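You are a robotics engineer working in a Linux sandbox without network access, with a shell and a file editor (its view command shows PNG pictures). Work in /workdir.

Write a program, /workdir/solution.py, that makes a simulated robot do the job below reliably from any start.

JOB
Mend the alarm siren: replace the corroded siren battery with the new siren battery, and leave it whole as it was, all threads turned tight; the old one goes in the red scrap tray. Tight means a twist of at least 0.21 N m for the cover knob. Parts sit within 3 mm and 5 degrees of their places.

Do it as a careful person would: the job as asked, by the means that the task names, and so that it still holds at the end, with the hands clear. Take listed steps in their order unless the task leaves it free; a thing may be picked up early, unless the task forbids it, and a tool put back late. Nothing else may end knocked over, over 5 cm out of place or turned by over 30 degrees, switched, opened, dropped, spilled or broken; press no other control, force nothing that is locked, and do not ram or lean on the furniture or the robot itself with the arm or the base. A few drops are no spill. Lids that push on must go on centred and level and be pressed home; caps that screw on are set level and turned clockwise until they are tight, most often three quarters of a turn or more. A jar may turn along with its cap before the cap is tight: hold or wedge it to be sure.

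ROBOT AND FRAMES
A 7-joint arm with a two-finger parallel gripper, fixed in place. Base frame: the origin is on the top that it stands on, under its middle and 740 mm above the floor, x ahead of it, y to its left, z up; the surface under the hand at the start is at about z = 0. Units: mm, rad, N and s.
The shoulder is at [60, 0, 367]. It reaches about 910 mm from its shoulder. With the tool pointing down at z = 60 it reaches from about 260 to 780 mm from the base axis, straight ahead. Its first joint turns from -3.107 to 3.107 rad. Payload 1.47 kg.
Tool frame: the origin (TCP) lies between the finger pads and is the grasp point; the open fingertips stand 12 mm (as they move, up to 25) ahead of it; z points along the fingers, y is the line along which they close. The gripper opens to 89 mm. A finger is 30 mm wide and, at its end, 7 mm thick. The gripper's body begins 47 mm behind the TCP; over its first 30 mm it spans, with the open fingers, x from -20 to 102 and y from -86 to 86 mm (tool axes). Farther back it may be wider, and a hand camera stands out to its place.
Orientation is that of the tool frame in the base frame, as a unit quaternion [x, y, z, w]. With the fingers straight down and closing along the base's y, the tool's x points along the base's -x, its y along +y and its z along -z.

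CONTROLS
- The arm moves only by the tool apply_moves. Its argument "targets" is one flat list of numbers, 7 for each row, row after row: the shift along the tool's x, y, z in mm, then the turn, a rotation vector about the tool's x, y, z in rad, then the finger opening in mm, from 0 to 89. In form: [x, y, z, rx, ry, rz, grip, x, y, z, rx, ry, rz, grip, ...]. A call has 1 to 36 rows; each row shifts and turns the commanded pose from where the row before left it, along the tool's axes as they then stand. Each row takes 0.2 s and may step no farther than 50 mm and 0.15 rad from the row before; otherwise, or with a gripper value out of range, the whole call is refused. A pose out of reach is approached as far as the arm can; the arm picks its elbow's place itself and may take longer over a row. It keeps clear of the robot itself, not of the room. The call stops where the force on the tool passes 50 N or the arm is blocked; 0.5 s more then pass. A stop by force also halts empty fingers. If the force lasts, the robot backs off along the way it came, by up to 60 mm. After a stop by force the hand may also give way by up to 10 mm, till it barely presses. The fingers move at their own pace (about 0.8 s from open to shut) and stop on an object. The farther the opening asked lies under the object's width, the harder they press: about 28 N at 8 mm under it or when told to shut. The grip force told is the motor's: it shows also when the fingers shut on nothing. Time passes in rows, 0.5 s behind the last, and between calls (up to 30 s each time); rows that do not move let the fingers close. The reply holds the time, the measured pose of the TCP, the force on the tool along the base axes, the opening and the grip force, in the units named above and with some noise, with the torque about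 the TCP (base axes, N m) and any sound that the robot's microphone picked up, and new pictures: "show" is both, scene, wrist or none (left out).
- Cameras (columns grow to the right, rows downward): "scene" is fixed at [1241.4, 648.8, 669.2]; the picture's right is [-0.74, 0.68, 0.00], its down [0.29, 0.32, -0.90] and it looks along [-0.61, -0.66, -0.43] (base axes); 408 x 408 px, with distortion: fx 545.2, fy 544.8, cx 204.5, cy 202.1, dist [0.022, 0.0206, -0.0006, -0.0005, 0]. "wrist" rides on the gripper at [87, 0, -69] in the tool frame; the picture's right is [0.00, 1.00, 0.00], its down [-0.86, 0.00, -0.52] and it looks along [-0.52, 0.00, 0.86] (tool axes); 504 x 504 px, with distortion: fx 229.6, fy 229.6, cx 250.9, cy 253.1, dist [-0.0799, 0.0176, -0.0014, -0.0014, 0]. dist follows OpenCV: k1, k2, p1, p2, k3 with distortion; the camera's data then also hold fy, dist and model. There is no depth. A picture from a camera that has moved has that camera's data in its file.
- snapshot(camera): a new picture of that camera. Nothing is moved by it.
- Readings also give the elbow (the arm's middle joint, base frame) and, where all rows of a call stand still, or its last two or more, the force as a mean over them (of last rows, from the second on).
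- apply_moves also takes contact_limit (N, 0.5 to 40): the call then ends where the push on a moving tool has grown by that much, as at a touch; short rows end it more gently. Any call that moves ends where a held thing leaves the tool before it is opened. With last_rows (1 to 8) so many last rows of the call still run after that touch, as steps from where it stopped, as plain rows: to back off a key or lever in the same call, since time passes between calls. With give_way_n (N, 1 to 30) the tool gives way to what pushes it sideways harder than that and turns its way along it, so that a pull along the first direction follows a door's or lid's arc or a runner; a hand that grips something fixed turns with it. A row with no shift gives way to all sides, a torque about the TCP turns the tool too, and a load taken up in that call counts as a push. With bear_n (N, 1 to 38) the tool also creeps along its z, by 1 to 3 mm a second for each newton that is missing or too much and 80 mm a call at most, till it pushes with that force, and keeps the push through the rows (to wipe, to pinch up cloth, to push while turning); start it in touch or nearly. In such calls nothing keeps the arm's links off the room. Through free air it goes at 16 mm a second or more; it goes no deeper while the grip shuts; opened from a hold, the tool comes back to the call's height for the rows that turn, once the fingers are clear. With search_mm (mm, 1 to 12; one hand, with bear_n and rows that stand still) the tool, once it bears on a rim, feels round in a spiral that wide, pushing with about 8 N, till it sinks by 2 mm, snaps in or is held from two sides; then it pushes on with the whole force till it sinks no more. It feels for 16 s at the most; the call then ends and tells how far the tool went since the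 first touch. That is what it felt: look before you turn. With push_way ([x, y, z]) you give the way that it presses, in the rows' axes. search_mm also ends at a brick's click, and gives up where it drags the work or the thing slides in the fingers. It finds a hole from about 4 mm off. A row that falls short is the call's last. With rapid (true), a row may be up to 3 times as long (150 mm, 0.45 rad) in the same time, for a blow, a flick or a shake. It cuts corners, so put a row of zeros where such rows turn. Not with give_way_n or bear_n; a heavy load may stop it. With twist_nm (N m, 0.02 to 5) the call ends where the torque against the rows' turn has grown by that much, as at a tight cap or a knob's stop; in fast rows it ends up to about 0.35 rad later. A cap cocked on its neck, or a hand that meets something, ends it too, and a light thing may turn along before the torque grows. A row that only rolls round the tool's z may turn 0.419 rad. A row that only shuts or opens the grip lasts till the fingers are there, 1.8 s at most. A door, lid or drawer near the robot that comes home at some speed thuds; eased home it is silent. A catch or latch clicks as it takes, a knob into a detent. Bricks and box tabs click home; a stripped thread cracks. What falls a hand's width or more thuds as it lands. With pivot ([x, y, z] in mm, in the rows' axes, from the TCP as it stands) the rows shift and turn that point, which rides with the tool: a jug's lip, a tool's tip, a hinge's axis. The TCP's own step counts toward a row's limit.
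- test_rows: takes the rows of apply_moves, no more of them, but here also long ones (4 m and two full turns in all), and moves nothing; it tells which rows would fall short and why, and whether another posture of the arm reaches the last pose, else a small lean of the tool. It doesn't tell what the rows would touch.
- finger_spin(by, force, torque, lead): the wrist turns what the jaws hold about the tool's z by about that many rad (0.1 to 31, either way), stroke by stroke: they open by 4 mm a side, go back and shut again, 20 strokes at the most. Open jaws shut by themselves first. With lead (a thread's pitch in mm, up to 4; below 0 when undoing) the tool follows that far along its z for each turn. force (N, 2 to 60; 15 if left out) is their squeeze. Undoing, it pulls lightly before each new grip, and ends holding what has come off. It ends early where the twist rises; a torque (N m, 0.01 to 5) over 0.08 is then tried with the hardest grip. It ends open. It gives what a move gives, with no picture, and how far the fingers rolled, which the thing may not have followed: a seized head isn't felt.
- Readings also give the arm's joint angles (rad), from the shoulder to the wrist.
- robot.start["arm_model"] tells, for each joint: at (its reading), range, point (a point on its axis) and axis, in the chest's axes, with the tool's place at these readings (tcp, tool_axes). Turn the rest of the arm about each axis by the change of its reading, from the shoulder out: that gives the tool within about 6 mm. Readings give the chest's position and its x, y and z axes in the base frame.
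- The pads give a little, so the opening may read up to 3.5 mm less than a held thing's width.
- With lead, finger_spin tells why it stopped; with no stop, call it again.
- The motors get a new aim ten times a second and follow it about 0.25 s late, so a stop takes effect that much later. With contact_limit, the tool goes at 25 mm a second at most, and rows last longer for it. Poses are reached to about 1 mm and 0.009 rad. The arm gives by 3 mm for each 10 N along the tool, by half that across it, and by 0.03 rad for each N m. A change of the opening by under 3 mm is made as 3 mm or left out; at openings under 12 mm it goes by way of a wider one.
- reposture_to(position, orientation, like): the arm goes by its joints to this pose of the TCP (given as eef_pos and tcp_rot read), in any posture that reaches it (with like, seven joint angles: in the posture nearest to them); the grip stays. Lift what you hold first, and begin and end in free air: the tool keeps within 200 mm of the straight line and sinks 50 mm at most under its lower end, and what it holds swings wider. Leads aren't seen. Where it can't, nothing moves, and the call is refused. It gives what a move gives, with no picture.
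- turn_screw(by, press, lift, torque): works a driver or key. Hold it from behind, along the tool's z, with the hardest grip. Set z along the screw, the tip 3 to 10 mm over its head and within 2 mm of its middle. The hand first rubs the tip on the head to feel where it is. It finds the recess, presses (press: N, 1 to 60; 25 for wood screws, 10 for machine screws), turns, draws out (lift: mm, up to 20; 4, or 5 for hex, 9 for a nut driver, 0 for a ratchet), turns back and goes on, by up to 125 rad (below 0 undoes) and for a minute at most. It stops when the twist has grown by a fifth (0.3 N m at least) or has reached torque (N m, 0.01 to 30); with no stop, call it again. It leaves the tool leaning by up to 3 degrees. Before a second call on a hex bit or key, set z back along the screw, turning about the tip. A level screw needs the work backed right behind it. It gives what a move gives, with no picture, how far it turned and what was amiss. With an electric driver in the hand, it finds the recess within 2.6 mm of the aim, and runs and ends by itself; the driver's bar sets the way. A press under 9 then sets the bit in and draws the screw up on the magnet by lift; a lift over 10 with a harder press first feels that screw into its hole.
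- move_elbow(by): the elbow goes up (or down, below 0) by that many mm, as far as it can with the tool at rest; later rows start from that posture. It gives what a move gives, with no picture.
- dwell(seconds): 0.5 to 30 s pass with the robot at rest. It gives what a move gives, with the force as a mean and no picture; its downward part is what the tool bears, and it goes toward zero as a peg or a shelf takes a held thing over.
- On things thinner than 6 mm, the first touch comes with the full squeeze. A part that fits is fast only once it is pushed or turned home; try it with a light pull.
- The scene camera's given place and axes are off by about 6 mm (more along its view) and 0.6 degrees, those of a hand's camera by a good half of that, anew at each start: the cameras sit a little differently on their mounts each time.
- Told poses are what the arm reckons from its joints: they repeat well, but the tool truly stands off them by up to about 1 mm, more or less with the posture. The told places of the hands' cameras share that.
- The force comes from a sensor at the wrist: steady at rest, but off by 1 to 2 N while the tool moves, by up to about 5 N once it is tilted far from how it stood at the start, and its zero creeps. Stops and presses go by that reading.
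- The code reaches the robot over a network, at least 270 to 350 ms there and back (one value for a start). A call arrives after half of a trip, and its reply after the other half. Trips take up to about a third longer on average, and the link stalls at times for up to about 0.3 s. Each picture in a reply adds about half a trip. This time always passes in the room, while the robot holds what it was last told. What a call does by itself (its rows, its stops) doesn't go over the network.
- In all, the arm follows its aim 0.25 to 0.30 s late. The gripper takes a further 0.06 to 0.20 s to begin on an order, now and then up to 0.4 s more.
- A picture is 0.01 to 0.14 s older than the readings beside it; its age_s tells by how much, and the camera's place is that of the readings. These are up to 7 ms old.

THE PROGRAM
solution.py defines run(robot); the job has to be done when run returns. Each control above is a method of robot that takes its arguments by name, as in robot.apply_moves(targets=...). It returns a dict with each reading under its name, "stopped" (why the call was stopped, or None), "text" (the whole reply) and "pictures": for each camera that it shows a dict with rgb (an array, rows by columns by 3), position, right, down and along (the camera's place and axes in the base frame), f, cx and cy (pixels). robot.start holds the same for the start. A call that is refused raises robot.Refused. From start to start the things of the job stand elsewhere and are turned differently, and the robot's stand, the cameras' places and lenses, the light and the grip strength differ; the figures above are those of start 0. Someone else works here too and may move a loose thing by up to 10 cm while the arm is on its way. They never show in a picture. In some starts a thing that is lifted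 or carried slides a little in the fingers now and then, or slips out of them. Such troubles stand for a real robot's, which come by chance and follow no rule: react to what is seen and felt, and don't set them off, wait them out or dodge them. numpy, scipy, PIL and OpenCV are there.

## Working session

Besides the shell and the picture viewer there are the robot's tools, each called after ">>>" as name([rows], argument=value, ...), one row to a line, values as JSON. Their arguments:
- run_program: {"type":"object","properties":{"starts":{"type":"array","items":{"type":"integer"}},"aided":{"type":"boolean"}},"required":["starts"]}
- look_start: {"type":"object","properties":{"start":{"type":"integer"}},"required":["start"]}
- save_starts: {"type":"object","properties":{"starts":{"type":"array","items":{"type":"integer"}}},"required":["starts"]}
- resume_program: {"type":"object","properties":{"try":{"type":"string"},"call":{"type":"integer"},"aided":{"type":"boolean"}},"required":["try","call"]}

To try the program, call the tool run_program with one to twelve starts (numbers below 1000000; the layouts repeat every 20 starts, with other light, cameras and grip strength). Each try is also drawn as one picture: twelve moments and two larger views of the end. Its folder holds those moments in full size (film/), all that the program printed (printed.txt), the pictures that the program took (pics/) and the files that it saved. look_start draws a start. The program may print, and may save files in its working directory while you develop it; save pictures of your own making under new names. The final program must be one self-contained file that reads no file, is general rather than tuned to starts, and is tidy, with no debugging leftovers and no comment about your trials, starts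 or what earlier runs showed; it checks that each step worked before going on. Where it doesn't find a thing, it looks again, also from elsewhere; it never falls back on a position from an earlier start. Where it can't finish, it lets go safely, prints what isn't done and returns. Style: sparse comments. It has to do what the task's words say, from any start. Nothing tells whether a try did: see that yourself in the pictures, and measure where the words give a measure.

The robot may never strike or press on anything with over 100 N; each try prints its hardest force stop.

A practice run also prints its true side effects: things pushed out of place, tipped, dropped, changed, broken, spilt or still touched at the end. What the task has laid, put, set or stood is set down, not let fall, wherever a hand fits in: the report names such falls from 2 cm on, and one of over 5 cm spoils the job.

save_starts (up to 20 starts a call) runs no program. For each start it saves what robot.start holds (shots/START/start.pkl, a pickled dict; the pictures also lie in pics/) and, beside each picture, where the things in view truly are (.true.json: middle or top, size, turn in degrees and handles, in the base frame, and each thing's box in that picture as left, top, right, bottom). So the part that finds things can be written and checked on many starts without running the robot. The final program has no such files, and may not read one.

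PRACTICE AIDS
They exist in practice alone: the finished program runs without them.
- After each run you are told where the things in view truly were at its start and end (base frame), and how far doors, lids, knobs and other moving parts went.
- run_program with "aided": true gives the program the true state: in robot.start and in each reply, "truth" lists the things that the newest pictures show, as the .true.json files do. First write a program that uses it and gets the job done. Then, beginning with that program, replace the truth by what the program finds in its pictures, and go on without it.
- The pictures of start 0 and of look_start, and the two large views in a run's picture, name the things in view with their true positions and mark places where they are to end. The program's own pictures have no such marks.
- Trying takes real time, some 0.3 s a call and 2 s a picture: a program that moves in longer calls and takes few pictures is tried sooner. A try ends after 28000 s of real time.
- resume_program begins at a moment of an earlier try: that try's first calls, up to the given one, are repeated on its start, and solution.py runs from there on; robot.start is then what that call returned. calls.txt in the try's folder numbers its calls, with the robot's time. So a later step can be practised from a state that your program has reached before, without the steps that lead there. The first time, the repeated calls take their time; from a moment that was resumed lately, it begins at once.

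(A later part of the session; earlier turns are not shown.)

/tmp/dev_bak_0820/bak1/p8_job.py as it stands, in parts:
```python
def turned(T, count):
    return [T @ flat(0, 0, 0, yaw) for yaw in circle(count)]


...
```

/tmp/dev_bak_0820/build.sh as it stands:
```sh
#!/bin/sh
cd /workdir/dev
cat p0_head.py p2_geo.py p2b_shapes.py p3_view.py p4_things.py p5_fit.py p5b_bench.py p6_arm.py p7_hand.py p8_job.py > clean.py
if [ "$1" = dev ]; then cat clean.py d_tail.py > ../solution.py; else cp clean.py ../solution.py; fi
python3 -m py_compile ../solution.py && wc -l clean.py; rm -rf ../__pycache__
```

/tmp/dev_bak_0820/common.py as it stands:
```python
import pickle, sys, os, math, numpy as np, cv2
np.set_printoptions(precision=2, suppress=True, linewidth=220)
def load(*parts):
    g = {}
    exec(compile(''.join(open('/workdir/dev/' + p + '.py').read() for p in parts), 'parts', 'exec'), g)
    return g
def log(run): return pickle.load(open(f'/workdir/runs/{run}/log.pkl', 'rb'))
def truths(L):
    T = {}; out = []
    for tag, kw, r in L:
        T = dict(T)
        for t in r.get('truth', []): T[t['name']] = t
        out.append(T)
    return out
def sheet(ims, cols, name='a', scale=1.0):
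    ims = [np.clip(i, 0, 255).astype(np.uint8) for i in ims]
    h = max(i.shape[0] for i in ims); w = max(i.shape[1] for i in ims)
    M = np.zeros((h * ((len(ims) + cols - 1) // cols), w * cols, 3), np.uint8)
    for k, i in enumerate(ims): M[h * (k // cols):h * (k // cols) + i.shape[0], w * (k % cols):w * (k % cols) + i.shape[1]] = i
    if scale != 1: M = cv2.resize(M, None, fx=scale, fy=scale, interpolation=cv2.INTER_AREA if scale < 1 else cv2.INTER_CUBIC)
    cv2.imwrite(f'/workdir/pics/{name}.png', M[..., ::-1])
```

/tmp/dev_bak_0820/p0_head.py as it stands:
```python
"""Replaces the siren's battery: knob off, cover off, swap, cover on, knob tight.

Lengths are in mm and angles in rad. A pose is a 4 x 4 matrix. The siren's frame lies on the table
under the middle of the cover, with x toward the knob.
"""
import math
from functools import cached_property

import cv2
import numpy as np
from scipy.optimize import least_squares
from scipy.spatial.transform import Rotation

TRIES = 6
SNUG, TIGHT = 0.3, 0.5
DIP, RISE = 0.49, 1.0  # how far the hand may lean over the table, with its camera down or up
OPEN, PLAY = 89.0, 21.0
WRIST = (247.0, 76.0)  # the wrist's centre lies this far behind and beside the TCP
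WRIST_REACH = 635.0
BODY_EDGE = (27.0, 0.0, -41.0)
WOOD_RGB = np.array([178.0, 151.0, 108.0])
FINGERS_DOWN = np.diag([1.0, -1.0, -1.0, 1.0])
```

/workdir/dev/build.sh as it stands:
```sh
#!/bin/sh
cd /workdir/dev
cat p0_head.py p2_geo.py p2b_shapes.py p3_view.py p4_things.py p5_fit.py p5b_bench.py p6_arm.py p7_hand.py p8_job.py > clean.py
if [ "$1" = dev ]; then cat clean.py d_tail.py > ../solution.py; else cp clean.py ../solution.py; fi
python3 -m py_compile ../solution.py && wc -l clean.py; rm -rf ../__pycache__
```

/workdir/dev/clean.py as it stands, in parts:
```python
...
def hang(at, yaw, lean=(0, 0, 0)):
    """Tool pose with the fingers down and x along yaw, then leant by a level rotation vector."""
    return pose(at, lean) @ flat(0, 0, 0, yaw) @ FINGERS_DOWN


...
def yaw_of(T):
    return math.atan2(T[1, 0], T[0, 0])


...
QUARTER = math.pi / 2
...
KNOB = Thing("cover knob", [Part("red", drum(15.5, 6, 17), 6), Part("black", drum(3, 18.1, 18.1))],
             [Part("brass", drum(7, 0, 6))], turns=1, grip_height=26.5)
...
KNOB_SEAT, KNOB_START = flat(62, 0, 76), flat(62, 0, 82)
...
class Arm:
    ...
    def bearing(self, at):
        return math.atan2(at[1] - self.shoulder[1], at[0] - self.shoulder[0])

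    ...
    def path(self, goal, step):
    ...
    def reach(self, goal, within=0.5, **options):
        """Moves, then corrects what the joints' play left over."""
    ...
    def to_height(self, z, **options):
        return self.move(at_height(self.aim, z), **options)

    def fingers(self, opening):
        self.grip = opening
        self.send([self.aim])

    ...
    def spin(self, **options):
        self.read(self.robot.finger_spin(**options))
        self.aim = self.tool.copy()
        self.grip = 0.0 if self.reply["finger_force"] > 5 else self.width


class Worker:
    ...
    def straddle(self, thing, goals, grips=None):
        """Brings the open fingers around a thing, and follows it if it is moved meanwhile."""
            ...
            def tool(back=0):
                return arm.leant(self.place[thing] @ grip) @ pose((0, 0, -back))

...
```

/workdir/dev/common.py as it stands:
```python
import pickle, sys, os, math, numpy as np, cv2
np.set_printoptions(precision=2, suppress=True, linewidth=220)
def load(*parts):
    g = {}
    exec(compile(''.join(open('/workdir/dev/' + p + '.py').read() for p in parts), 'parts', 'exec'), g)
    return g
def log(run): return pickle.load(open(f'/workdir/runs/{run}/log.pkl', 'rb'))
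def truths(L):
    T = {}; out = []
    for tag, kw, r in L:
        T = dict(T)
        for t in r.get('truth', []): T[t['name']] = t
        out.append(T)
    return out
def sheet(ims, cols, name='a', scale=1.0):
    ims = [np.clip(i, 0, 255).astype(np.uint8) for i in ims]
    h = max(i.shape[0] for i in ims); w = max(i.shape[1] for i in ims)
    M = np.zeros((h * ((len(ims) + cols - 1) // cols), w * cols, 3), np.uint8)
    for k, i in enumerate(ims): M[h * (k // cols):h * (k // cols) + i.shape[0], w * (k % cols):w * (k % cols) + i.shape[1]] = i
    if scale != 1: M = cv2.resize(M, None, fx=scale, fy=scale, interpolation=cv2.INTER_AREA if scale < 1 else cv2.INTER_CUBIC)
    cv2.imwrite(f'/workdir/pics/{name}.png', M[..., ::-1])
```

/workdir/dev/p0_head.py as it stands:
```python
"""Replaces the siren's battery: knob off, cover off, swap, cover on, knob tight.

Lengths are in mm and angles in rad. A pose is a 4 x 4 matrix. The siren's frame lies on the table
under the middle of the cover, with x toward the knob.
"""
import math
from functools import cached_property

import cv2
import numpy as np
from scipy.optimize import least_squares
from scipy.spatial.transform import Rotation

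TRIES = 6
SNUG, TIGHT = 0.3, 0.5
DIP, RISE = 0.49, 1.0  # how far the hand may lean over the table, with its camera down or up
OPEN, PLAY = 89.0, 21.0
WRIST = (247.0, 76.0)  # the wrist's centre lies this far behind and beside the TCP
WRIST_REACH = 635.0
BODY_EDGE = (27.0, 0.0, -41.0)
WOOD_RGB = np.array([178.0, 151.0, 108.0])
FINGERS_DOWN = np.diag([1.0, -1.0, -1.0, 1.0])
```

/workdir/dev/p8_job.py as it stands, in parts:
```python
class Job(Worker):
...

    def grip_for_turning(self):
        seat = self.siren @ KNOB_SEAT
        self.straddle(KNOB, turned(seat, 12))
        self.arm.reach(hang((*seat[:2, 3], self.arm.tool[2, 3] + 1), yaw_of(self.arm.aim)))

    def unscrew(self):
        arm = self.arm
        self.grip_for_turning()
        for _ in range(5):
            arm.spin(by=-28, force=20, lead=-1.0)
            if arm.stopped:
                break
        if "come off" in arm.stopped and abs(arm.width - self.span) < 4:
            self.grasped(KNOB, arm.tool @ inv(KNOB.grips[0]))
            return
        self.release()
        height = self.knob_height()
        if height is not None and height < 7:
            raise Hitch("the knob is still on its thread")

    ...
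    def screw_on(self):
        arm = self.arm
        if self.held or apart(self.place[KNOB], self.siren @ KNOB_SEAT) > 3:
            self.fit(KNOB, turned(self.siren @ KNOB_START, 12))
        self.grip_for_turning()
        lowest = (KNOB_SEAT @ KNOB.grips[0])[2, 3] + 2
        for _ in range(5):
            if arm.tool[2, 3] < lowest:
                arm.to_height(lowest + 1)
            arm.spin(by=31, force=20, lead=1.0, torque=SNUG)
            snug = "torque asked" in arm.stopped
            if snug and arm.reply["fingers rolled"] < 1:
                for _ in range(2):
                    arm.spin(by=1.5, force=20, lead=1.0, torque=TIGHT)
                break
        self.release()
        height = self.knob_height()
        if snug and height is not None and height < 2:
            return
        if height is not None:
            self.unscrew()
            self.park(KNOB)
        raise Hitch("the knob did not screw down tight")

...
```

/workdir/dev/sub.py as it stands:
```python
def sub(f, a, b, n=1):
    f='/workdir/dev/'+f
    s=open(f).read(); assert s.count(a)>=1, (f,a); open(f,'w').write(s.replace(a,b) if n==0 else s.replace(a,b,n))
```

>>> run_program(starts=[1000,1001,1002,1003,1004,1005,1006,1007,1008,1009,1010,1011])

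```text
start 1000: the program ran to its end; ended at 739 s after 191 calls; force stops 0; side effects: none; picture: runs/037_start1000/film.png
truly, at the start (base frame, mm): new siren battery middle [597.0, -183.0, 22.0], turned -51.0 degrees; siren cover middle [400.0, -210.0, 59.0], turned 180.0 degrees; cover knob middle [338.0, -210.0, 85.0], turned 180.0 degrees; scrap top [740.0, -210.0, 4.0], turned 180.0 degrees
truly, at the end (base frame, mm): siren cover middle [400.0, -211.0, 59.0], turned 180.0 degrees; cover knob middle [338.0, -210.0, 85.0], turned -139.0 degrees; corroded siren battery middle [733.0, -207.0, 26.0], turned -107.0 degrees; scrap top [740.0, -210.0, 4.0], turned 180.0 degrees; red scrap tray middle [740.0, -210.0, 15.0], turned 180.0 degrees
feel_in [ 454.7 -209.2   59.1]
knob height -0.2992741077961796
The siren is mended, and the corroded battery is in the scrap tray.

start 1001: the program ran to its end; ended at 718 s after 189 calls; force stops 0; side effects: none; picture: runs/037_start1001/film.png
truly, at the start (base frame, mm): new siren battery middle [556.0, -71.0, 22.0], turned -150.0 degrees; siren cover middle [450.0, -260.0, 59.0], turned 180.0 degrees; cover knob middle [388.0, -260.0, 85.0], turned 180.0 degrees; scrap top [722.0, -236.0, 4.0], turned 15.0 degrees; leaflet middle [521.0, -519.0, 133.0], turned -163.0 degrees
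truly, at the end (base frame, mm): siren cover middle [450.0, -260.0, 59.0], turned 180.0 degrees; cover knob middle [388.0, -260.0, 85.0], turned -135.0 degrees; corroded siren battery middle [722.0, -237.0, 26.0], turned -110.0 degrees; scrap top [722.0, -236.0, 4.0], turned 15.0 degrees; red scrap tray middle [722.0, -236.0, 15.0], turned 15.0 degrees; leaflet middle [521.0, -519.0, 133.0], turned -163.0 degrees
feel_in [ 505.4 -258.9   59.3]
knob height -0.5810799282827617
The siren is mended, and the corroded battery is in the scrap tray.

start 1002: the program ran to its end; ended at 829 s after 208 calls; force stops 0; side effects: none; picture: runs/037_start1002/film.png
truly, at the start (base frame, mm): new siren battery middle [555.0, -166.0, 22.0], turned -170.0 degrees; siren cover middle [250.0, -310.0, 59.0], turned 180.0 degrees; cover knob middle [188.0, -310.0, 85.0], turned 180.0 degrees; scrap top [481.0, -325.0, 4.0], turned 67.0 degrees; leaflet middle [361.0, -628.0, 133.0], turned 179.0 degrees; red scrap tray middle [481.0, -325.0, 15.0], turned 67.0 degrees
truly, at the end (base frame, mm): siren cover middle [251.0, -310.0, 59.0], turned 180.0 degrees; cover knob middle [188.0, -310.0, 85.0], turned -74.0 degrees; corroded siren battery middle [482.0, -329.0, 26.0], turned -173.0 degrees; scrap top [481.0, -325.0, 4.0], turned 67.0 degrees; red scrap tray middle [481.0, -325.0, 15.0], turned 67.0 degrees; leaflet middle [361.0, -628.0, 133.0], turned 179.0 degrees
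   FOUND new battery posture 0 (555.4 -163.7 0.0 y-79.3 t0.0)
feel_in [ 305.9 -309.3   58.9]
feel_in [ 187.8 -310.2  108.5]
knob height -0.45630309509647304
The siren is mended, and the corroded battery is in the scrap tray.

start 1003: the program ran to its end; ended at 1362 s after 307 calls; force stops 0; side effects: none; picture: runs/037_start1003/film.png
truly, at the start (base frame, mm): new siren battery middle [186.0, 508.0, 22.0], turned 137.0 degrees; siren cover middle [310.0, 350.0, 59.0], turned -90.0 degrees; cover knob middle [310.0, 288.0, 85.0], turned -90.0 degrees; scrap top [257.0, 648.0, 4.0], turned 60.0 degrees; leaflet middle [557.0, 263.0, 133.0], turned -95.0 degrees
truly, at the end (base frame, mm): siren cover middle [310.0, 350.0, 59.0], turned -90.0 degrees; cover knob middle [310.0, 288.0, 85.0], turned 113.0 degrees; corroded siren battery middle [261.0, 648.0, 26.0], turned -62.0 degrees; scrap top [257.0, 648.0, 4.0], turned 60.0 degrees; red scrap tray middle [257.0, 648.0, 15.0], turned 60.0 degrees
   FOUND cover knob posture 0 (180.8 347.3 0.0 y-15.8 t0.0)
knob height 6.385965708735824
Trying again: the knob did not screw down tight.
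knob height 3.1268333764414393
Trying again: the knob did not screw down tight.
feel_in [308.6 286.8 108.5]
knob height -0.07522954444651475
The siren is mended, and the corroded battery is in the scrap tray.

start 1004: the program ran to its end; ended at 706 s after 177 calls; force stops 0; side effects: none; picture: runs/037_start1004/film.png
truly, at the start (base frame, mm): new siren battery middle [466.0, -180.0, 22.0], turned 98.0 degrees; siren cover middle [250.0, -210.0, 59.0], turned 180.0 degrees; cover knob middle [188.0, -210.0, 85.0], turned 180.0 degrees; scrap top [590.0, -210.0, 4.0], turned 180.0 degrees; leaflet middle [212.0, -459.0, 133.0], turned -175.0 degrees; red scrap tray middle [590.0, -210.0, 15.0], turned 180.0 degrees
truly, at the end (base frame, mm): siren cover middle [250.0, -210.0, 59.0], turned 180.0 degrees; cover knob middle [188.0, -210.0, 85.0], turned 74.0 degrees; corroded siren battery middle [591.0, -215.0, 26.0], turned -157.0 degrees; scrap top [590.0, -210.0, 4.0], turned 180.0 degrees; red scrap tray middle [590.0, -210.0, 15.0], turned 180.0 degrees
knob height -0.32233824974049696
The siren is mended, and the corroded battery is in the scrap tray.

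start 1005: the program ran to its end; ended at 749 s after 190 calls; force stops 0; side effects: none; picture: runs/037_start1005/film.png
truly, at the start (base frame, mm): new siren battery middle [433.0, 404.0, 22.0], turned -164.0 degrees; siren cover middle [396.0, 170.0, 59.0], turned -135.0 degrees; cover knob middle [352.0, 126.0, 85.0], turned -135.0 degrees; scrap top [636.0, 410.0, 4.0], turned -135.0 degrees
truly, at the end (base frame, mm): siren cover middle [396.0, 170.0, 59.0], turned -135.0 degrees; cover knob middle [352.0, 126.0, 85.0], turned -92.0 degrees; corroded siren battery middle [633.0, 408.0, 26.0], turned -54.0 degrees; scrap top [636.0, 410.0, 4.0], turned -135.0 degrees; red scrap tray middle [636.0, 410.0, 15.0], turned -135.0 degrees
   FOUND scrap tray posture 0 (636.8 410.5 0.0 y-134.9 t0.0)
feel_in [436.  208.6  58.6]
knob height 0.10678933567895399
The siren is mended, and the corroded battery is in the scrap tray.

start 1006: the program ran to its end; ended at 718 s after 179 calls; force stops 0; side effects: none; picture: runs/037_start1006/film.png
truly, at the start (base frame, mm): new siren battery middle [665.0, -357.0, 22.0], turned 137.0 degrees; siren cover middle [450.0, -310.0, 59.0], turned 180.0 degrees; cover knob middle [388.0, -310.0, 85.0], turned 180.0 degrees; scrap top [790.0, -310.0, 4.0], turned 180.0 degrees
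truly, at the end (base frame, mm): siren cover middle [450.0, -310.0, 59.0], turned 180.0 degrees; cover knob middle [388.0, -310.0, 85.0], turned 53.0 degrees; corroded siren battery middle [766.0, -296.0, 26.0], turned -109.0 degrees; scrap top [789.0, -310.0, 4.0], turned -180.0 degrees; red scrap tray middle [789.0, -310.0, 15.0], turned -180.0 degrees
knob height -0.3565597220478054
The siren is mended, and the corroded battery is in the scrap tray.

start 1007: the program ran to its end; ended at 736 s after 185 calls; force stops 0; side effects: none; picture: runs/037_start1007/film.png
truly, at the start (base frame, mm): new siren battery middle [679.0, -276.0, 22.0], turned -118.0 degrees; siren cover middle [450.0, -260.0, 59.0], turned 180.0 degrees; cover knob middle [388.0, -260.0, 85.0], turned 180.0 degrees; scrap top [682.0, -107.0, 4.0], turned -22.0 degrees; red scrap tray middle [682.0, -107.0, 15.0], turned -22.0 degrees
truly, at the end (base frame, mm): siren cover middle [450.0, -260.0, 59.0], turned 180.0 degrees; corroded siren battery middle [683.0, -108.0, 26.0], turned -145.0 degrees; scrap top [682.0, -107.0, 4.0], turned -22.0 degrees; red scrap tray middle [682.0, -107.0, 15.0], turned -22.0 degrees
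feel_in [ 503.8 -259.1   58.5]
knob height 0.1737223646150312
The siren is mended, and the corroded battery is in the scrap tray.

start 1008: the program ran to its end; ended at 784 s after 212 calls; force stops 0; side effects: none; picture: runs/037_start1008/film.png
truly, at the start (base frame, mm): new siren battery middle [624.0, -281.0, 22.0], turned 18.0 degrees; siren cover middle [450.0, -310.0, 59.0], turned 180.0 degrees; cover knob middle [388.0, -310.0, 85.0], turned 180.0 degrees; scrap top [790.0, -310.0, 4.0], turned 180.0 degrees
truly, at the end (base frame, mm): siren cover middle [450.0, -310.0, 59.0], turned -180.0 degrees; cover knob middle [388.0, -310.0, 85.0], turned -136.0 degrees; corroded siren battery middle [768.0, -302.0, 26.0], turned -113.0 degrees; scrap top [790.0, -310.0, 4.0], turned 180.0 degrees; red scrap tray middle [790.0, -310.0, 15.0], turned 180.0 degrees; leaflet middle [554.0, -585.0, 133.0], turned 178.0 degrees
   FOUND siren cover posture 0 (445.5 -81.8 0.0 y178.9 t0.0)
Trying again: the siren cover slipped out of the fingers.
knob height -0.10829063730848532
The siren is mended, and the corroded battery is in the scrap tray.

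start 1009: the program ran to its end; ended at 735 s after 183 calls; force stops 0; side effects: none; picture: runs/037_start1009/film.png
truly, at the start (base frame, mm): new siren battery middle [544.0, -295.0, 22.0], turned -112.0 degrees; siren cover middle [350.0, -310.0, 59.0], turned 180.0 degrees; cover knob middle [288.0, -310.0, 85.0], turned 180.0 degrees; scrap top [690.0, -310.0, 4.0], turned 180.0 degrees; leaflet middle [331.0, -596.0, 133.0], turned 175.0 degrees; red scrap tray middle [690.0, -310.0, 15.0], turned 180.0 degrees
truly, at the end (base frame, mm): siren cover middle [349.0, -310.0, 59.0], turned 180.0 degrees; cover knob middle [288.0, -310.0, 85.0], turned -116.0 degrees; corroded siren battery middle [691.0, -311.0, 26.0], turned -116.0 degrees; scrap top [690.0, -310.0, 4.0], turned 180.0 degrees; red scrap tray middle [690.0, -310.0, 15.0], turned 180.0 degrees
feel_in [ 287.1 -309.7  108. ]
knob height -0.21792965668743136
The siren is mended, and the corroded battery is in the scrap tray.

start 1010: the program ran to its end; ended at 715 s after 178 calls; force stops 0; side effects: none; picture: runs/037_start1010/film.png
truly, at the start (base frame, mm): new siren battery middle [490.0, 320.0, 22.0], turned -177.0 degrees; siren cover middle [537.0, 99.0, 59.0], turned -135.0 degrees; cover knob middle [494.0, 55.0, 85.0], turned -135.0 degrees; scrap top [684.0, 321.0, 4.0], turned 51.0 degrees
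truly, at the end (base frame, mm): siren cover middle [538.0, 99.0, 59.0], turned -135.0 degrees; cover knob middle [494.0, 55.0, 85.0], turned -81.0 degrees; corroded siren battery middle [685.0, 322.0, 26.0], turned -63.0 degrees; scrap top [684.0, 321.0, 4.0], turned 51.0 degrees; red scrap tray middle [684.0, 321.0, 15.0], turned 51.0 degrees; leaflet middle [732.0, -47.0, 133.0], turned -130.0 degrees
knob height -0.9038441147302194
The siren is mended, and the corroded battery is in the scrap tray.

start 1011: the program ran to its end; ended at 717 s after 179 calls; force stops 0; side effects: none; picture: runs/037_start1011/film.png
truly, at the start (base frame, mm): new siren battery middle [571.0, -328.0, 22.0], turned 130.0 degrees; siren cover middle [350.0, -310.0, 59.0], turned 180.0 degrees; cover knob middle [288.0, -310.0, 85.0], turned 180.0 degrees; scrap top [690.0, -310.0, 4.0], turned 180.0 degrees; red scrap tray middle [690.0, -310.0, 15.0], turned 180.0 degrees
truly, at the end (base frame, mm): siren cover middle [350.0, -311.0, 59.0], turned 180.0 degrees; cover knob middle [288.0, -310.0, 85.0], turned -88.0 degrees; corroded siren battery middle [692.0, -311.0, 26.0], turned -116.0 degrees; scrap top [690.0, -310.0, 4.0], turned 180.0 degrees; red scrap tray middle [690.0, -310.0, 15.0], turned 180.0 degrees
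feel_in [ 405.  -308.4   58.9]
feel_in [ 287.6 -309.2  108.4]
knob height 0.26922200362707827
The siren is mended, and the corroded battery is in the scrap tray.
```

```bash
cd /workdir/dev; grep -n "screw_on" /workdir/runs/037_start1003/trace.txt | head -1 | cut -c1-50; awk '/screw_on/{p=1} p' /workdir/runs/037_start1003/trace.txt | grep -a "spin\|lowered\|knob height\|hold\|feel_in\|follow\|FOUND\|lower " | sed "s/'call'.*}//; s/  */ /g" | cut -c1-290 | head -70
```

```text
166:125 screw_on.fit.take.straddle.travel.cross.go
 follow cover knob False m0.60 f1.00 (180.8 347.7 0.0 y149.9 t0.0)
 FOUND cover knob posture 0 (180.8 347.3 0.0 y-15.8 t0.0)
 follow cover knob True m0.60 f1.00 (180.8 347.3 0.0 y-15.8 t0.0)
 follow cover knob True m1.00 f1.00 (181.3 347.6 0.0 y-15.8 t0.0)
 follow cover knob True m0.98 f1.00 (181.6 346.8 0.0 y-15.8 t0.0)
145 screw_on.fit.hover.check_hold t483 [308.9, 286.7, 159.0] yaw120.0 [0.0, 0.0] F [-0.1, 0.4, -0.1] Tz 0.0 w 32.1 j7 -1.239 {'show': 'wrist'} | 
 hold cover knob [-0.2 0. 27.1] yaw-180.0 [0. 0.] m1.00 (309.0 286.5 131.9 y-60.0 t0.0)
148 screw_on.fit.set_down.lower.check_hold t488 [309.7, 287.4, 130.7] yaw119.5 [0.0, 0.0] F [-0.3, 0.4, -0.1] Tz 0.0 w 32.1 j7 -1.236 {'show': 'wrist'} | 
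 hold cover knob [-0.3 0. 27.2] yaw-180.0 [0. 0.] m1.00 (309.8 287.2 103.5 y-60.5 t0.0)
149 screw_on.fit.set_down.lower t492 [309.9, 287.2, 109.0] yaw119.5 [0.001, -0.003] F [0.1, 0.0, 0.3] Tz -0.01 w 32.1 j7 -1.262 {'contact_limit': 4} stopped in row 13: the force on the tool changed by as much as was asked; the commanded pose now lies on the r | 
 lowered cover knob gap-0.2 off0.6
 follow cover knob True m1.00 f1.00 (309.8 287.4 82.0 y-60.1 t0.0)
 follow cover knob True m1.00 f1.00 (309.7 287.5 82.0 y-60.1 t0.0)
 follow cover knob True m1.00 f1.00 (309.4 287.2 82.0 y-60.1 t0.0)
 follow cover knob True m1.00 f0.94 (309.3 287.2 82.0 y-60.1 t0.0)
161 screw_on.spin t540 [309.8, 287.5, 108.7] yaw-167.4 [0.002, 0.004] F [0.2, 0.5, -0.1] Tz 0.02 w 31.6 j7 3.063 {'by': 31, 'force': 20, 'lead': 1.0, 'torque': 0.3} 3.316 the arm has no room for the strokes | 
162 screw_on.spin t559 [309.8, 287.5, 108.6] yaw-167.3 [0.002, 0.004] F [-0.1, 0.5, -0.3] Tz 0.03 w 31.6 j7 3.063 {'by': 31, 'force': 20, 'lead': 1.0, 'torque': 0.3} 0.0 the arm has no room for the strokes | 
163 screw_on.spin t582 [309.9, 287.5, 108.6] yaw-167.3 [0.004, 0.004] F [-0.1, 0.6, 0.0] Tz 0.0 w 31.6 j7 3.061 {'by': 31, 'force': 20, 'lead': 1.0, 'torque': 0.3} 0.0 the arm has no room for the strokes | 
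164 screw_on.spin t603 [309.9, 287.5, 108.6] yaw-167.3 [0.008, 0.005] F [-0.1, 0.7, 0.4] Tz 0.01 w 31.6 j7 3.063 {'by': 31, 'force': 20, 'lead': 1.0, 'torque': 0.3} 0.0 the arm has no room for the strokes | 
165 screw_on.spin t621 [310.0, 287.4, 108.7] yaw-167.3 [0.01, 0.003] F [-0.2, 0.5, 0.2] Tz 0.02 w 31.6 j7 3.065 {'by': 31, 'force': 20, 'lead': 1.0, 'torque': 0.3} 0.0 the arm has no room for the strokes | 
 knob height 6.385965708735824
 follow cover knob True m1.00 f1.00 (310.0 287.6 82.4 y-90.1 t0.0)
 follow cover knob True m1.00 f1.00 (310.4 288.0 82.4 y-90.1 t0.0)
 follow cover knob True m1.00 f0.99 (310.3 287.8 82.4 y-90.1 t0.0)
183 screw_on.unscrew.spin t671 [310.1, 287.8, 115.9] yaw-154.9 [0.004, -0.009] F [-0.2, 0.5, -0.3] Tz 0.0 w 29.5 j7 -2.7 {'by': -28, 'force': 20, 'lead': -1.0} -5.934 it has come off its thread and is still held | 
187 screw_on.park.hover.check_hold t681 [160.0, 531.7, 75.8] yaw150.0 [-0.001, -0.002] F [-0.1, 0.5, -0.5] Tz 0.02 w 29.5 j7 -1.189 {'show': 'wrist'} | 
 hold cover knob [-0. 0. 28.8] yaw-0.0 [0. 0.] m1.00 (160.0 531.6 47.0 y150.0 t0.1)
190 screw_on.park.set_down.lower.check_hold t686 [159.8, 531.7, 51.4] yaw150.0 [-0.001, -0.002] F [-0.3, 0.5, -0.1] Tz 0.02 w 29.5 j7 -1.182 {'show': 'wrist'} | 
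 hold cover knob [-0.1 0. 28.9] yaw-0.0 [-0. 0.] m0.85 (159.9 531.6 22.5 y150.0 t0.1)
191 screw_on.park.set_down.lower t690 [160.1, 532.2, 28.5] yaw149.9 [-0.001, -0.002] F [0.1, 0.6, 0.3] Tz 0.01 w 29.5 j7 -1.199 {'contact_limit': 4} stopped in row 15: the force on the tool changed by as much as was asked; the commanded pose now lies on the r | 
 lowered cover knob gap-0.4 off0.2
 follow cover knob True m1.00 f1.00 (159.1 532.5 0.0 y149.9 t0.0)
 follow cover knob True m0.60 f1.00 (159.1 532.5 0.0 y149.9 t0.0)
 follow cover knob True m1.00 f1.00 (159.1 532.3 0.0 y149.9 t0.0)
 follow cover knob True m1.00 f0.99 (159.1 532.3 0.0 y149.9 t0.0)
205 screw_on.fit.hover.check_hold t720 [308.3, 287.0, 158.6] yaw59.7 [0.001, -0.002] F [0.0, 0.4, -0.2] Tz 0.02 w 31.6 j7 -0.201 {'show': 'wrist'} | 
 hold cover knob [-0.1 0. 26.2] yaw-90.0 [ 0.002 -0. ] m1.04 (308.3 286.9 132.4 y149.7 t0.2)
208 screw_on.fit.set_down.lower.check_hold t725 [309.2, 287.2, 129.9] yaw59.7 [0.001, -0.002] F [-0.2, 0.6, -0.4] Tz 0.01 w 31.6 j7 -0.269 {'show': 'wrist'} | 
 hold cover knob [-0.2 0. 26.3] yaw-90.0 [ 0.002 -0. ] m1.04 (309.1 287.0 103.6 y149.7 t0.2)
209 screw_on.fit.set_down.lower t728 [309.7, 287.4, 108.7] yaw59.7 [0.001, -0.002] F [-0.1, 0.4, 0.4] Tz 0.01 w 31.6 j7 -0.354 {'contact_limit': 4} stopped in row 12: the force on the tool changed by as much as was asked; the commanded pose now lies on the r | 
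 lowered cover knob gap0.4 off0.2
 follow cover knob True m1.00 f0.99 (309.4 287.1 82.0 y149.9 t0.0)
 follow cover knob True m1.00 f1.00 (309.6 286.9 82.0 y149.9 t0.0)
 follow cover knob True m1.00 f0.99 (309.7 287.1 82.0 y149.9 t0.0)
 follow cover knob True m0.98 f0.98 (309.7 287.1 82.0 y149.9 t0.0)
221 screw_on.spin t807 [310.3, 287.5, 106.6] yaw-145.4 [-0.015, -0.005] F [0.0, 0.3, -0.1] Tz 0.01 w 44.8 j7 3.06 {'by': 31, 'force': 20, 'lead': 1.0, 'torque': 0.3} 19.024 | 
222 screw_on.spin t846 [309.8, 287.6, 106.1] yaw-167.1 [-0.011, -0.005] F [0.0, 0.4, 0.3] Tz 0.01 w 32.1 j7 3.063 {'by': 31, 'force': 20, 'lead': 1.0, 'torque': 0.3} 3.142 the arm has no room for the strokes | 
223 screw_on.spin t868 [309.8, 287.6, 106.0] yaw-167.1 [-0.011, -0.005] F [-0.1, 0.2, 0.5] Tz 0.02 w 32.1 j7 3.063 {'by': 31, 'force': 20, 'lead': 1.0, 'torque': 0.3} 0.0 the arm has no room for the strokes | 
224 screw_on.spin t891 [309.8, 287.6, 105.9] yaw-167.1 [-0.011, -0.005] F [0.1, 0.1, 0.4] Tz 0.01 w 32.1 j7 3.065 {'by': 31, 'force': 20, 'lead': 1.0, 'torque': 0.3} 0.0 the arm has no room for the strokes | 
225 screw_on.spin t913 [309.7, 287.6, 105.9] yaw-167.1 [-0.011, -0.005] F [0.2, 0.1, 0.0] Tz 0.03 w 32.1 j7 3.063 {'by': 31, 'force': 20, 'lead': 1.0, 'torque': 0.3} 0.0 the arm has no room for the strokes | 
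 knob height 3.1268333764414393
 follow cover knob True m1.00 f0.98 (310.0 287.6 79.1 y-90.1 t0.0)
 follow cover knob True m1.00 f1.00 (310.0 287.4 79.1 y-90.1 t0.0)
 follow cover knob True m1.00 f0.96 (309.9 287.5 79.1 y-90.1 t0.0)
241 screw_on.unscrew.spin t1004 [309.7, 287.7, 109.3] yaw-155.3 [-0.004, -0.011] F [0.0, 0.5, 0.1] Tz 0.03 w 47.2 j7 -2.532 {'by': -28, 'force': 20, 'lead': -1.0} -15.359 | 
242 screw_on.unscrew.spin t1035 [309.6, 287.9, 115.7] yaw-115.4 [0.002, -0.006] F [-0.3, 0.3, -0.2] Tz 0.01 w 30.8 j7 -2.974 {'by': -28, 'force': 20, 'lead': -1.0} -6.981 it has come off its thread and is still held | 
246 screw_on.park.hover.check_hold t1046 [159.3, 531.1, 76.0] yaw149.9 [0.004, -0.001] F [0.1, 0.3, -0.2] Tz 0.02 w 30.8 j7 -0.812 {'show': 'wrist'} | 
 hold cover knob [-0. 0. 28.4] yaw-0.0 [-0. 0.] m1.00 (159.4 531.0 47.6 y149.9 t0.2)
250 screw_on.park.set_down.lower.check_hold t1051 [160.0, 532.4, 50.6] yaw149.9 [-0.004, 0.001] F [0.0, 0.3, -0.1] Tz 0.02 w 30.8 j7 -0.796 {'show': 'wrist'} | 
 hold cover knob [-0.1 0. 28.5] yaw-0.0 [-0. -0.] m1.00 (160.0 532.4 22.1 y149.9 t0.2)
251 screw_on.park.set_down.lower t1055 [160.1, 531.9, 28.4] yaw149.9 [-0.004, 0.001] F [-0.1, 0.5, 0.3] Tz 0.01 w 30.8 j7 -0.777 {'contact_limit': 4} stopped in row 13: the force on the tool changed by as much as was asked; the commanded pose now lies on the r | 
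 lowered cover knob gap-0.1 off0.1
 follow cover knob True m0.76 f1.00 (159.8 532.2 0.0 y149.9 t0.0)
 follow cover knob True m0.97 f1.00 (159.8 531.6 0.0 y149.9 t0.0)
 follow cover knob True m0.97 f1.00 (159.8 531.8 0.0 y149.9 t0.0)
 follow cover knob True m1.00 f1.00 (159.6 531.9 0.0 y149.9 t0.0)
265 screw_on.fit.hover.check_hold t1086 [309.3, 287.2, 159.3] yaw59.7 [-0.001, -0.003] F [0.1, 0.6, -0.4] Tz 0.01 w 32.1 j7 -0.173 {'show': 'wrist'} | 
 hold cover knob [-0.1 0. 26.8] yaw-90.0 [ 0. -0.] m1.03 (309.2 287.0 132.5 y149.7 t0.2)
271 screw_on.fit.set_down.lower.check_hold t1094 [309.4, 286.6, 130.8] yaw59.7 [-0.002, -0.001] F [0.0, 0.5, -0.1] Tz 0.01 w 32.1 j7 -0.126 {'show': 'wrist'} | 
 hold cover knob [-0.2 0. 26.8] yaw-90.0 [ 0. -0.] m1.03 (309.3 286.4 104.0 y149.7 t0.1)
```

```bash
cd /workdir/dev; python3 - <<'E'
from common import *
import glob
L=log('037_start1003')
for i in (160,161,162,182,183,220,221,222,240,241,242):
    r=L[i][2]; print(i,L[i][0][-20:],r['joint angles'],r['elbow'],r['gripper_width'],r['finger_force'],r.get('fingers rolled'),(r['stopped'] or '')[:40])
print(L[161][2]['text'][:900])
print(L[0][2]['arm_model']['range'])
for d in sorted(glob.glob('/workdir/runs/0[23][0-9]_*')):
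    try: L=log(os.path.basename(d))
    except Exception: continue
    s=[(i,L[i-1][2]['joint angles'],k['by'],r['joint angles'][6],r.get('fingers rolled'),(r['stopped'] or '')[:22]) for i,(t,k,r) in enumerate(L) if k.get('call')=='finger_spin']
    if any('no room' in x[-1] for x in s) or d.endswith(('3','5')) and '037' in d:
        print(d)
        for x in s: print('   ',x)
E
```

```text
160 ip_for_turning.reach [0.934, 0.187, -0.073, 2.574, 0.033, 0.384, 0.045] [126.1, 83.2, 645.1] 51.7 0.1 None 
161 screw_on.spin [2.149, 0.585, -1.189, 2.499, 0.998, 0.656, 3.063] [4.0, 176.1, 601.0] 31.6 27.7 3.316 the arm has no room for the strokes
162 screw_on.spin [2.149, 0.585, -1.187, 2.499, 0.998, 0.656, 3.063] [4.0, 176.1, 601.0] 31.6 27.0 0.0 the arm has no room for the strokes
182 ip_for_turning.reach [1.714, 0.272, -0.785, 2.559, 0.473, 0.429, -0.274] [79.9, 119.0, 639.1] 51.7 0.0 None 
183 crew_on.unscrew.spin [0.859, 0.166, -0.002, 2.571, -0.024, 0.41, -2.7] [125.8, 76.1, 647.0] 29.5 27.9 -5.934 it has come off its thread and is still 
220 ip_for_turning.reach [1.302, 0.202, -0.412, 2.574, 0.232, 0.384, -0.103] [107.9, 97.1, 643.9] 51.7 0.1 None 
221 screw_on.spin [1.616, 0.274, -0.7, 2.543, 0.449, 0.44, 3.06] [89.0, 119.1, 637.9] 44.8 0.1 19.024 
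222 screw_on.spin [2.124, 0.592, -1.169, 2.487, 0.991, 0.67, 3.063] [5.9, 179.0, 599.0] 32.1 28.1 3.142 the arm has no room for the strokes
240 ip_for_turning.reach [1.691, 0.279, -0.761, 2.555, 0.473, 0.424, -0.269] [81.9, 120.9, 638.0] 51.7 0.1 None 
241 crew_on.unscrew.spin [0.365, 0.215, 0.456, 2.559, -0.246, 0.412, -2.532] [153.0, 60.0, 643.0] 47.2 0.1 -15.359 
242 crew_on.unscrew.spin [-0.187, 0.319, 0.965, 2.541, -0.595, 0.49, -2.974] [186.0, 20.0, 635.9] 30.8 28.2 -6.981 it has come off its thread and is still 
time_s: 539.6
eef_pos: [309.8, 287.5, 108.7]
tcp_rot: [-0.11, 0.994, 0.002, 0.001]
force: [0.2, 0.5, -0.1]
torque: [-0.07, 0.01, 0.02]
gripper_width: 31.6
finger_force: 27.7
joint angles: [2.149, 0.585, -1.189, 2.499, 0.998, 0.656, 3.063]
elbow: [4.0, 176.1, 601.0]
chest position: [-0.0, -0.1, 367.0]
chest axes: [[1.0, 0.0, 0.0], [0.0, 1.0, 0.0], [0.0, 0.0, 1.0]]
fingers rolled: 3.316
strokes: 8
stopped: the arm has no room for the strokes
[[-3.05433, 3.05433], [-2.02458, 2.05949], [-3.05433, 3.05433], [-0.05236, 3.15905], [-3.05433, 3.05433], [-1.65806, 3.10669], [-3.05433, 3.05433]]
/workdir/runs/037_start1003
    (27, [0.86, 0.204, -0.005, 2.578, 0.005, 0.356, 0.066], -28, -2.986, -16.057, '')
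    (28, [-0.133, 0.342, 0.895, 2.541, -0.609, 0.457, -2.986], -28, -2.908, -12.566, '')
    (29, [-0.248, 0.394, 1.005, 2.531, -0.724, 0.506, -2.908], -28, -2.925, -9.425, 'it has come off its th')
    (161, [0.934, 0.187, -0.073, 2.574, 0.033, 0.384, 0.045], 31, 3.063, 3.316, 'the arm has no room fo')
    (162, [2.149, 0.585, -1.189, 2.499, 0.998, 0.656, 3.063], 31, 3.063, 0.0, 'the arm has no room fo')
    (163, [2.149, 0.585, -1.187, 2.499, 0.998, 0.656, 3.063], 31, 3.061, 0.0, 'the arm has no room fo')
    (164, [2.152, 0.583, -1.187, 2.501, 1.0, 0.651, 3.061], 31, 3.063, 0.0, 'the arm has no room fo')
    (165, [2.154, 0.585, -1.189, 2.503, 1.002, 0.646, 3.063], 31, 3.065, 0.0, 'the arm has no room fo')
    (183, [1.714, 0.272, -0.785, 2.559, 0.473, 0.429, -0.274], -28, -2.7, -5.934, 'it has come off its th')
    (221, [1.302, 0.202, -0.412, 2.574, 0.232, 0.384, -0.103], 31, 3.06, 19.024, '')
    (222, [1.616, 0.274, -0.7, 2.543, 0.449, 0.44, 3.06], 31, 3.063, 3.142, 'the arm has no room fo')
    (223, [2.124, 0.592, -1.169, 2.487, 0.991, 0.67, 3.063], 31, 3.063, 0.0, 'the arm has no room fo')
    (224, [2.124, 0.592, -1.169, 2.487, 0.991, 0.67, 3.063], 31, 3.065, 0.0, 'the arm has no room fo')
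    (225, [2.124, 0.592, -1.169, 2.487, 0.991, 0.67, 3.065], 31, 3.063, 0.0, 'the arm has no room fo')
    (241, [1.691, 0.279, -0.761, 2.555, 0.473, 0.424, -0.269], -28, -2.532, -15.359, '')
    (242, [0.365, 0.215, 0.456, 2.559, -0.246, 0.412, -2.532], -28, -2.974, -6.981, 'it has come off its th')
    (286, [0.539, 0.194, 0.291, 2.578, -0.154, 0.379, 0.187], 31, 2.85, 18.5, '')
    (287, [0.967, 0.195, -0.101, 2.583, 0.028, 0.358, 2.85], 31, 3.081, 16.232, '')
    (289, [1.642, 0.278, -0.714, 2.555, 0.443, 0.417, 3.081], 31, 0.524, 3.176, 'the twist at the wrist')
    (291, [1.03, 0.199, -0.159, 2.58, 0.075, 0.36, 0.525], 31, 0.539, 0.017, 'the twist at the wrist')
    (292, [1.023, 0.199, -0.154, 2.58, 0.07, 0.358, 0.539], 1.5, 0.735, 0.0, 'the twist at the wrist')
    (293, [1.049, 0.201, -0.176, 2.58, 0.077, 0.36, 0.735], 1.5, 0.775, 0.0, 'the twist at the wrist')
/workdir/runs/037_start1005
    (27, [0.141, 0.061, 0.253, 2.791, -0.058, 0.291, -0.073], -28, -2.665, -15.184, '')
    (28, [-0.007, 0.056, 0.396, 2.794, -0.087, 0.291, -2.665], -28, -2.735, -12.566, '')
    (29, [0.028, 0.047, 0.365, 2.789, -0.007, 0.309, -2.735], -28, -2.73, -12.566, 'it has come off its th')
    (169, [-0.075, 0.038, 0.471, 2.789, -0.054, 0.321, -0.077], 31, 2.717, 18.5, '')
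    (170, [0.288, 0.052, 0.115, 2.78, -0.033, 0.323, 2.717], 31, 2.674, 15.708, '')
    (172, [0.353, 0.058, 0.051, 2.779, 0.026, 0.323, 2.674], 31, -0.058, 3.176, 'the twist at the wrist')
    (174, [0.173, 0.063, 0.223, 2.77, -0.023, 0.335, -0.059], 31, -0.035, 0.0, 'the twist at the wrist')
    (175, [0.176, 0.065, 0.222, 2.77, -0.035, 0.332, -0.035], 1.5, 0.019, 0.0, 'the twist at the wrist')
    (176, [0.18, 0.066, 0.216, 2.768, -0.038, 0.33, 0.019], 1.5, 0.063, 0.0, 'the twist at the wrist')
```

```bash
cd /workdir/dev; cat > /tmp/ed.py <<'E'
import sys; sys.path.insert(0,'/workdir/dev')
from sub import sub
sub('p8_job.py','''    def grip_for_turning(self):
        seat = self.siren @ KNOB_SEAT
        self.straddle(KNOB, turned(seat, 12))
        self.arm.reach(hang((*seat[:2, 3], self.arm.tool[2, 3] + 1), yaw_of(self.arm.aim)))

    def unscrew(self):
        arm = self.arm
        self.grip_for_turning()
        for _ in range(5):
            arm.spin(by=-28, force=20, lead=-1.0)
''','''    def turn_knob(self, by, **options):
        """Turns the knob between the fingers, in strokes that stay in the middle of the wrist's range."""
        arm, way = self.arm, math.copysign(1, by)
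        x, y, lowest = (self.siren @ KNOB_SEAT @ KNOB.grips[0])[:3, 3]
        arm.fingers(self.span + PLAY)
        arm.reach(hang((x, y, max(arm.tool[2, 3], lowest + 1)), arm.bearing((x, y)) + way * QUARTER))
        arm.spin(by=by, force=20, lead=way * PITCH, **options)

    def unscrew(self):
        arm = self.arm
        self.straddle(KNOB, turned(self.siren @ KNOB_SEAT, 12))
        for _ in range(5):
            self.turn_knob(-28)
''')
sub('p8_job.py','''        self.grip_for_turning()
        lowest = (KNOB_SEAT @ KNOB.grips[0])[2, 3] + 2
        for _ in range(5):
            if arm.tool[2, 3] < lowest:
                arm.to_height(lowest + 1)
            arm.spin(by=31, force=20, lead=1.0, torque=SNUG)
''','''        self.straddle(KNOB, turned(self.siren @ KNOB_SEAT, 12))
        for _ in range(6):
            self.turn_knob(31, torque=SNUG)
''')
sub('p8_job.py','''                    arm.spin(by=1.5, force=20, lead=1.0, torque=TIGHT)
''','''                    self.turn_knob(1.5, torque=TIGHT)
''')
sub('p0_head.py','SNUG, TIGHT = 0.3, 0.5\n','SNUG, TIGHT = 0.3, 0.5\nPITCH = 1.0\n')
E
python3 /tmp/ed.py; ./build.sh; cat /workdir/runs/03[57]_*/trace.txt /workdir/runs/029_*/trace.txt | grep -a "follow" | awk '{for(i=1;i<=NF;i++) if($i ~ /^m[0-9]/){m=substr($i,2); f=substr($(i+1),2)}; if (m<0.75) print $2,$3,$4,m,f}' | sort | uniq -c | sort -k2,3 -k5,5n | head -70; grep -a "spin" /workdir/runs/037_start1009/trace.txt | cut -c1-230
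```

```text
1314 clean.py
      1 corroded battery False 0.00 0.00
      1 corroded battery True 0.48 0.42
      1 corroded battery True 0.49 0.52
      1 corroded battery True 0.72 0.40
      1 corroded battery True 0.72 0.48
      1 corroded battery True 0.72 0.55
      1 corroded battery True 0.73 0.47
      1 corroded battery True 0.74 0.42
      1 cover knob False 0.28 0.80
      1 cover knob False 0.39 0.68
      1 cover knob False 0.44 0.71
      1 cover knob False 0.60 0.98
      1 cover knob True 0.60 0.98
      5 cover knob False 0.60 1.00
      5 cover knob True 0.60 1.00
      1 cover knob True 0.63 0.77
      1 cover knob True 0.64 0.76
      1 cover knob True 0.64 0.78
      1 cover knob True 0.65 1.00
      1 cover knob True 0.67 0.98
      2 cover knob True 0.68 1.00
      1 cover knob True 0.70 1.00
      1 cover knob True 0.71 0.70
      1 cover knob True 0.73 0.98
      2 cover knob True 0.73 1.00
      3 new battery False 0.00 0.00
      1 new battery False 0.25 0.85
      1 new battery False 0.46 0.19
      1 new battery True 0.49 0.21
      1 new battery False 0.50 0.71
      1 new battery True 0.52 0.31
      1 new battery True 0.54 0.35
      1 new battery True 0.56 0.36
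      1 new battery True 0.57 0.41
      1 new battery True 0.73 0.48
      1 new battery True 0.74 0.93
      1 scrap tray False 0.26 0.48
      1 scrap tray False 0.38 0.52
      1 scrap tray True 0.67 0.69
      1 siren cover False 0.02 0.00
      1 siren cover False 0.17 0.00
      1 siren cover True 0.71 0.81
29 unscrew.spin t125 [288.2, -309.5, 106.5] yaw150.7 [-0.002, -0.014] F [0.0, 0.0, -0.1] Tz 0.0 w 46.1 j7 -3.056 {'by': -28, 'force': 20, 'lead': -1.0} -16.232  | 
30 unscrew.spin t188 [287.7, -309.6, 109.1] yaw151.6 [0.003, -0.003] F [-0.1, 0.1, 0.0] Tz 0.0 w 44.8 j7 -3.061 {'by': -28, 'force': 20, 'lead': -1.0} -12.566  | 
31 unscrew.spin t232 [288.1, -310.0, 116.4] yaw152.3 [0.006, 0.007] F [0.1, 0.1, -0.2] Tz -0.01 w 29.4 j7 -3.028 {'by': -28, 'force': 20, 'lead': -1.0} -9.425 it has come off its thread and is still held | 
164 screw_on.spin t572 [287.8, -310.1, 107.2] yaw109.6 [-0.018, -0.002] F [-0.2, 0.0, -0.1] Tz 0.0 w 47.7 j7 2.93 {'by': 31, 'force': 20, 'lead': 1.0, 'torque': 0.3} 19.024  | 
165 screw_on.spin t635 [287.8, -310.5, 106.4] yaw109.1 [-0.011, -0.002] F [-0.3, -0.1, 0.2] Tz 0.0 w 46.7 j7 2.868 {'by': 31, 'force': 20, 'lead': 1.0, 'torque': 0.3} 15.708  | 
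166 screw_on.spin t669 [287.7, -310.4, 106.1] yaw-85.1 [-0.007, 0.004] F [-0.3, -0.2, 0.2] Tz 0.0 w 46.7 j7 0.323 {'by': 31, 'force': 20, 'lead': 1.0, 'torque': 0.3} 3.176 the twist at the wrist rose to the torque asked for | 
167 screw_on.spin t681 [287.6, -310.4, 106.0] yaw-85.8 [-0.006, 0.003] F [0.1, 0.1, 0.3] Tz 0.0 w 44.8 j7 0.33 {'by': 31, 'force': 20, 'lead': 1.0, 'torque': 0.3} 0.0 the twist at the wrist rose to the torque asked for | 
168 screw_on.spin t693 [287.6, -310.8, 105.9] yaw-89.1 [-0.004, 0.004] F [0.0, -0.1, 0.1] Tz 0.0 w 44.8 j7 0.379 {'by': 1.5, 'force': 20, 'lead': 1.0, 'torque': 0.5} 0.0 the twist at the wrist rose to the torque asked for | 
169 screw_on.spin t706 [287.4, -311.6, 105.7] yaw-92.4 [-0.003, 0.003] F [-0.1, -0.2, -0.1] Tz 0.0 w 44.8 j7 0.428 {'by': 1.5, 'force': 20, 'lead': 1.0, 'torque': 0.5} 0.017 the twist at the wrist rose to the torque asked for | 
```

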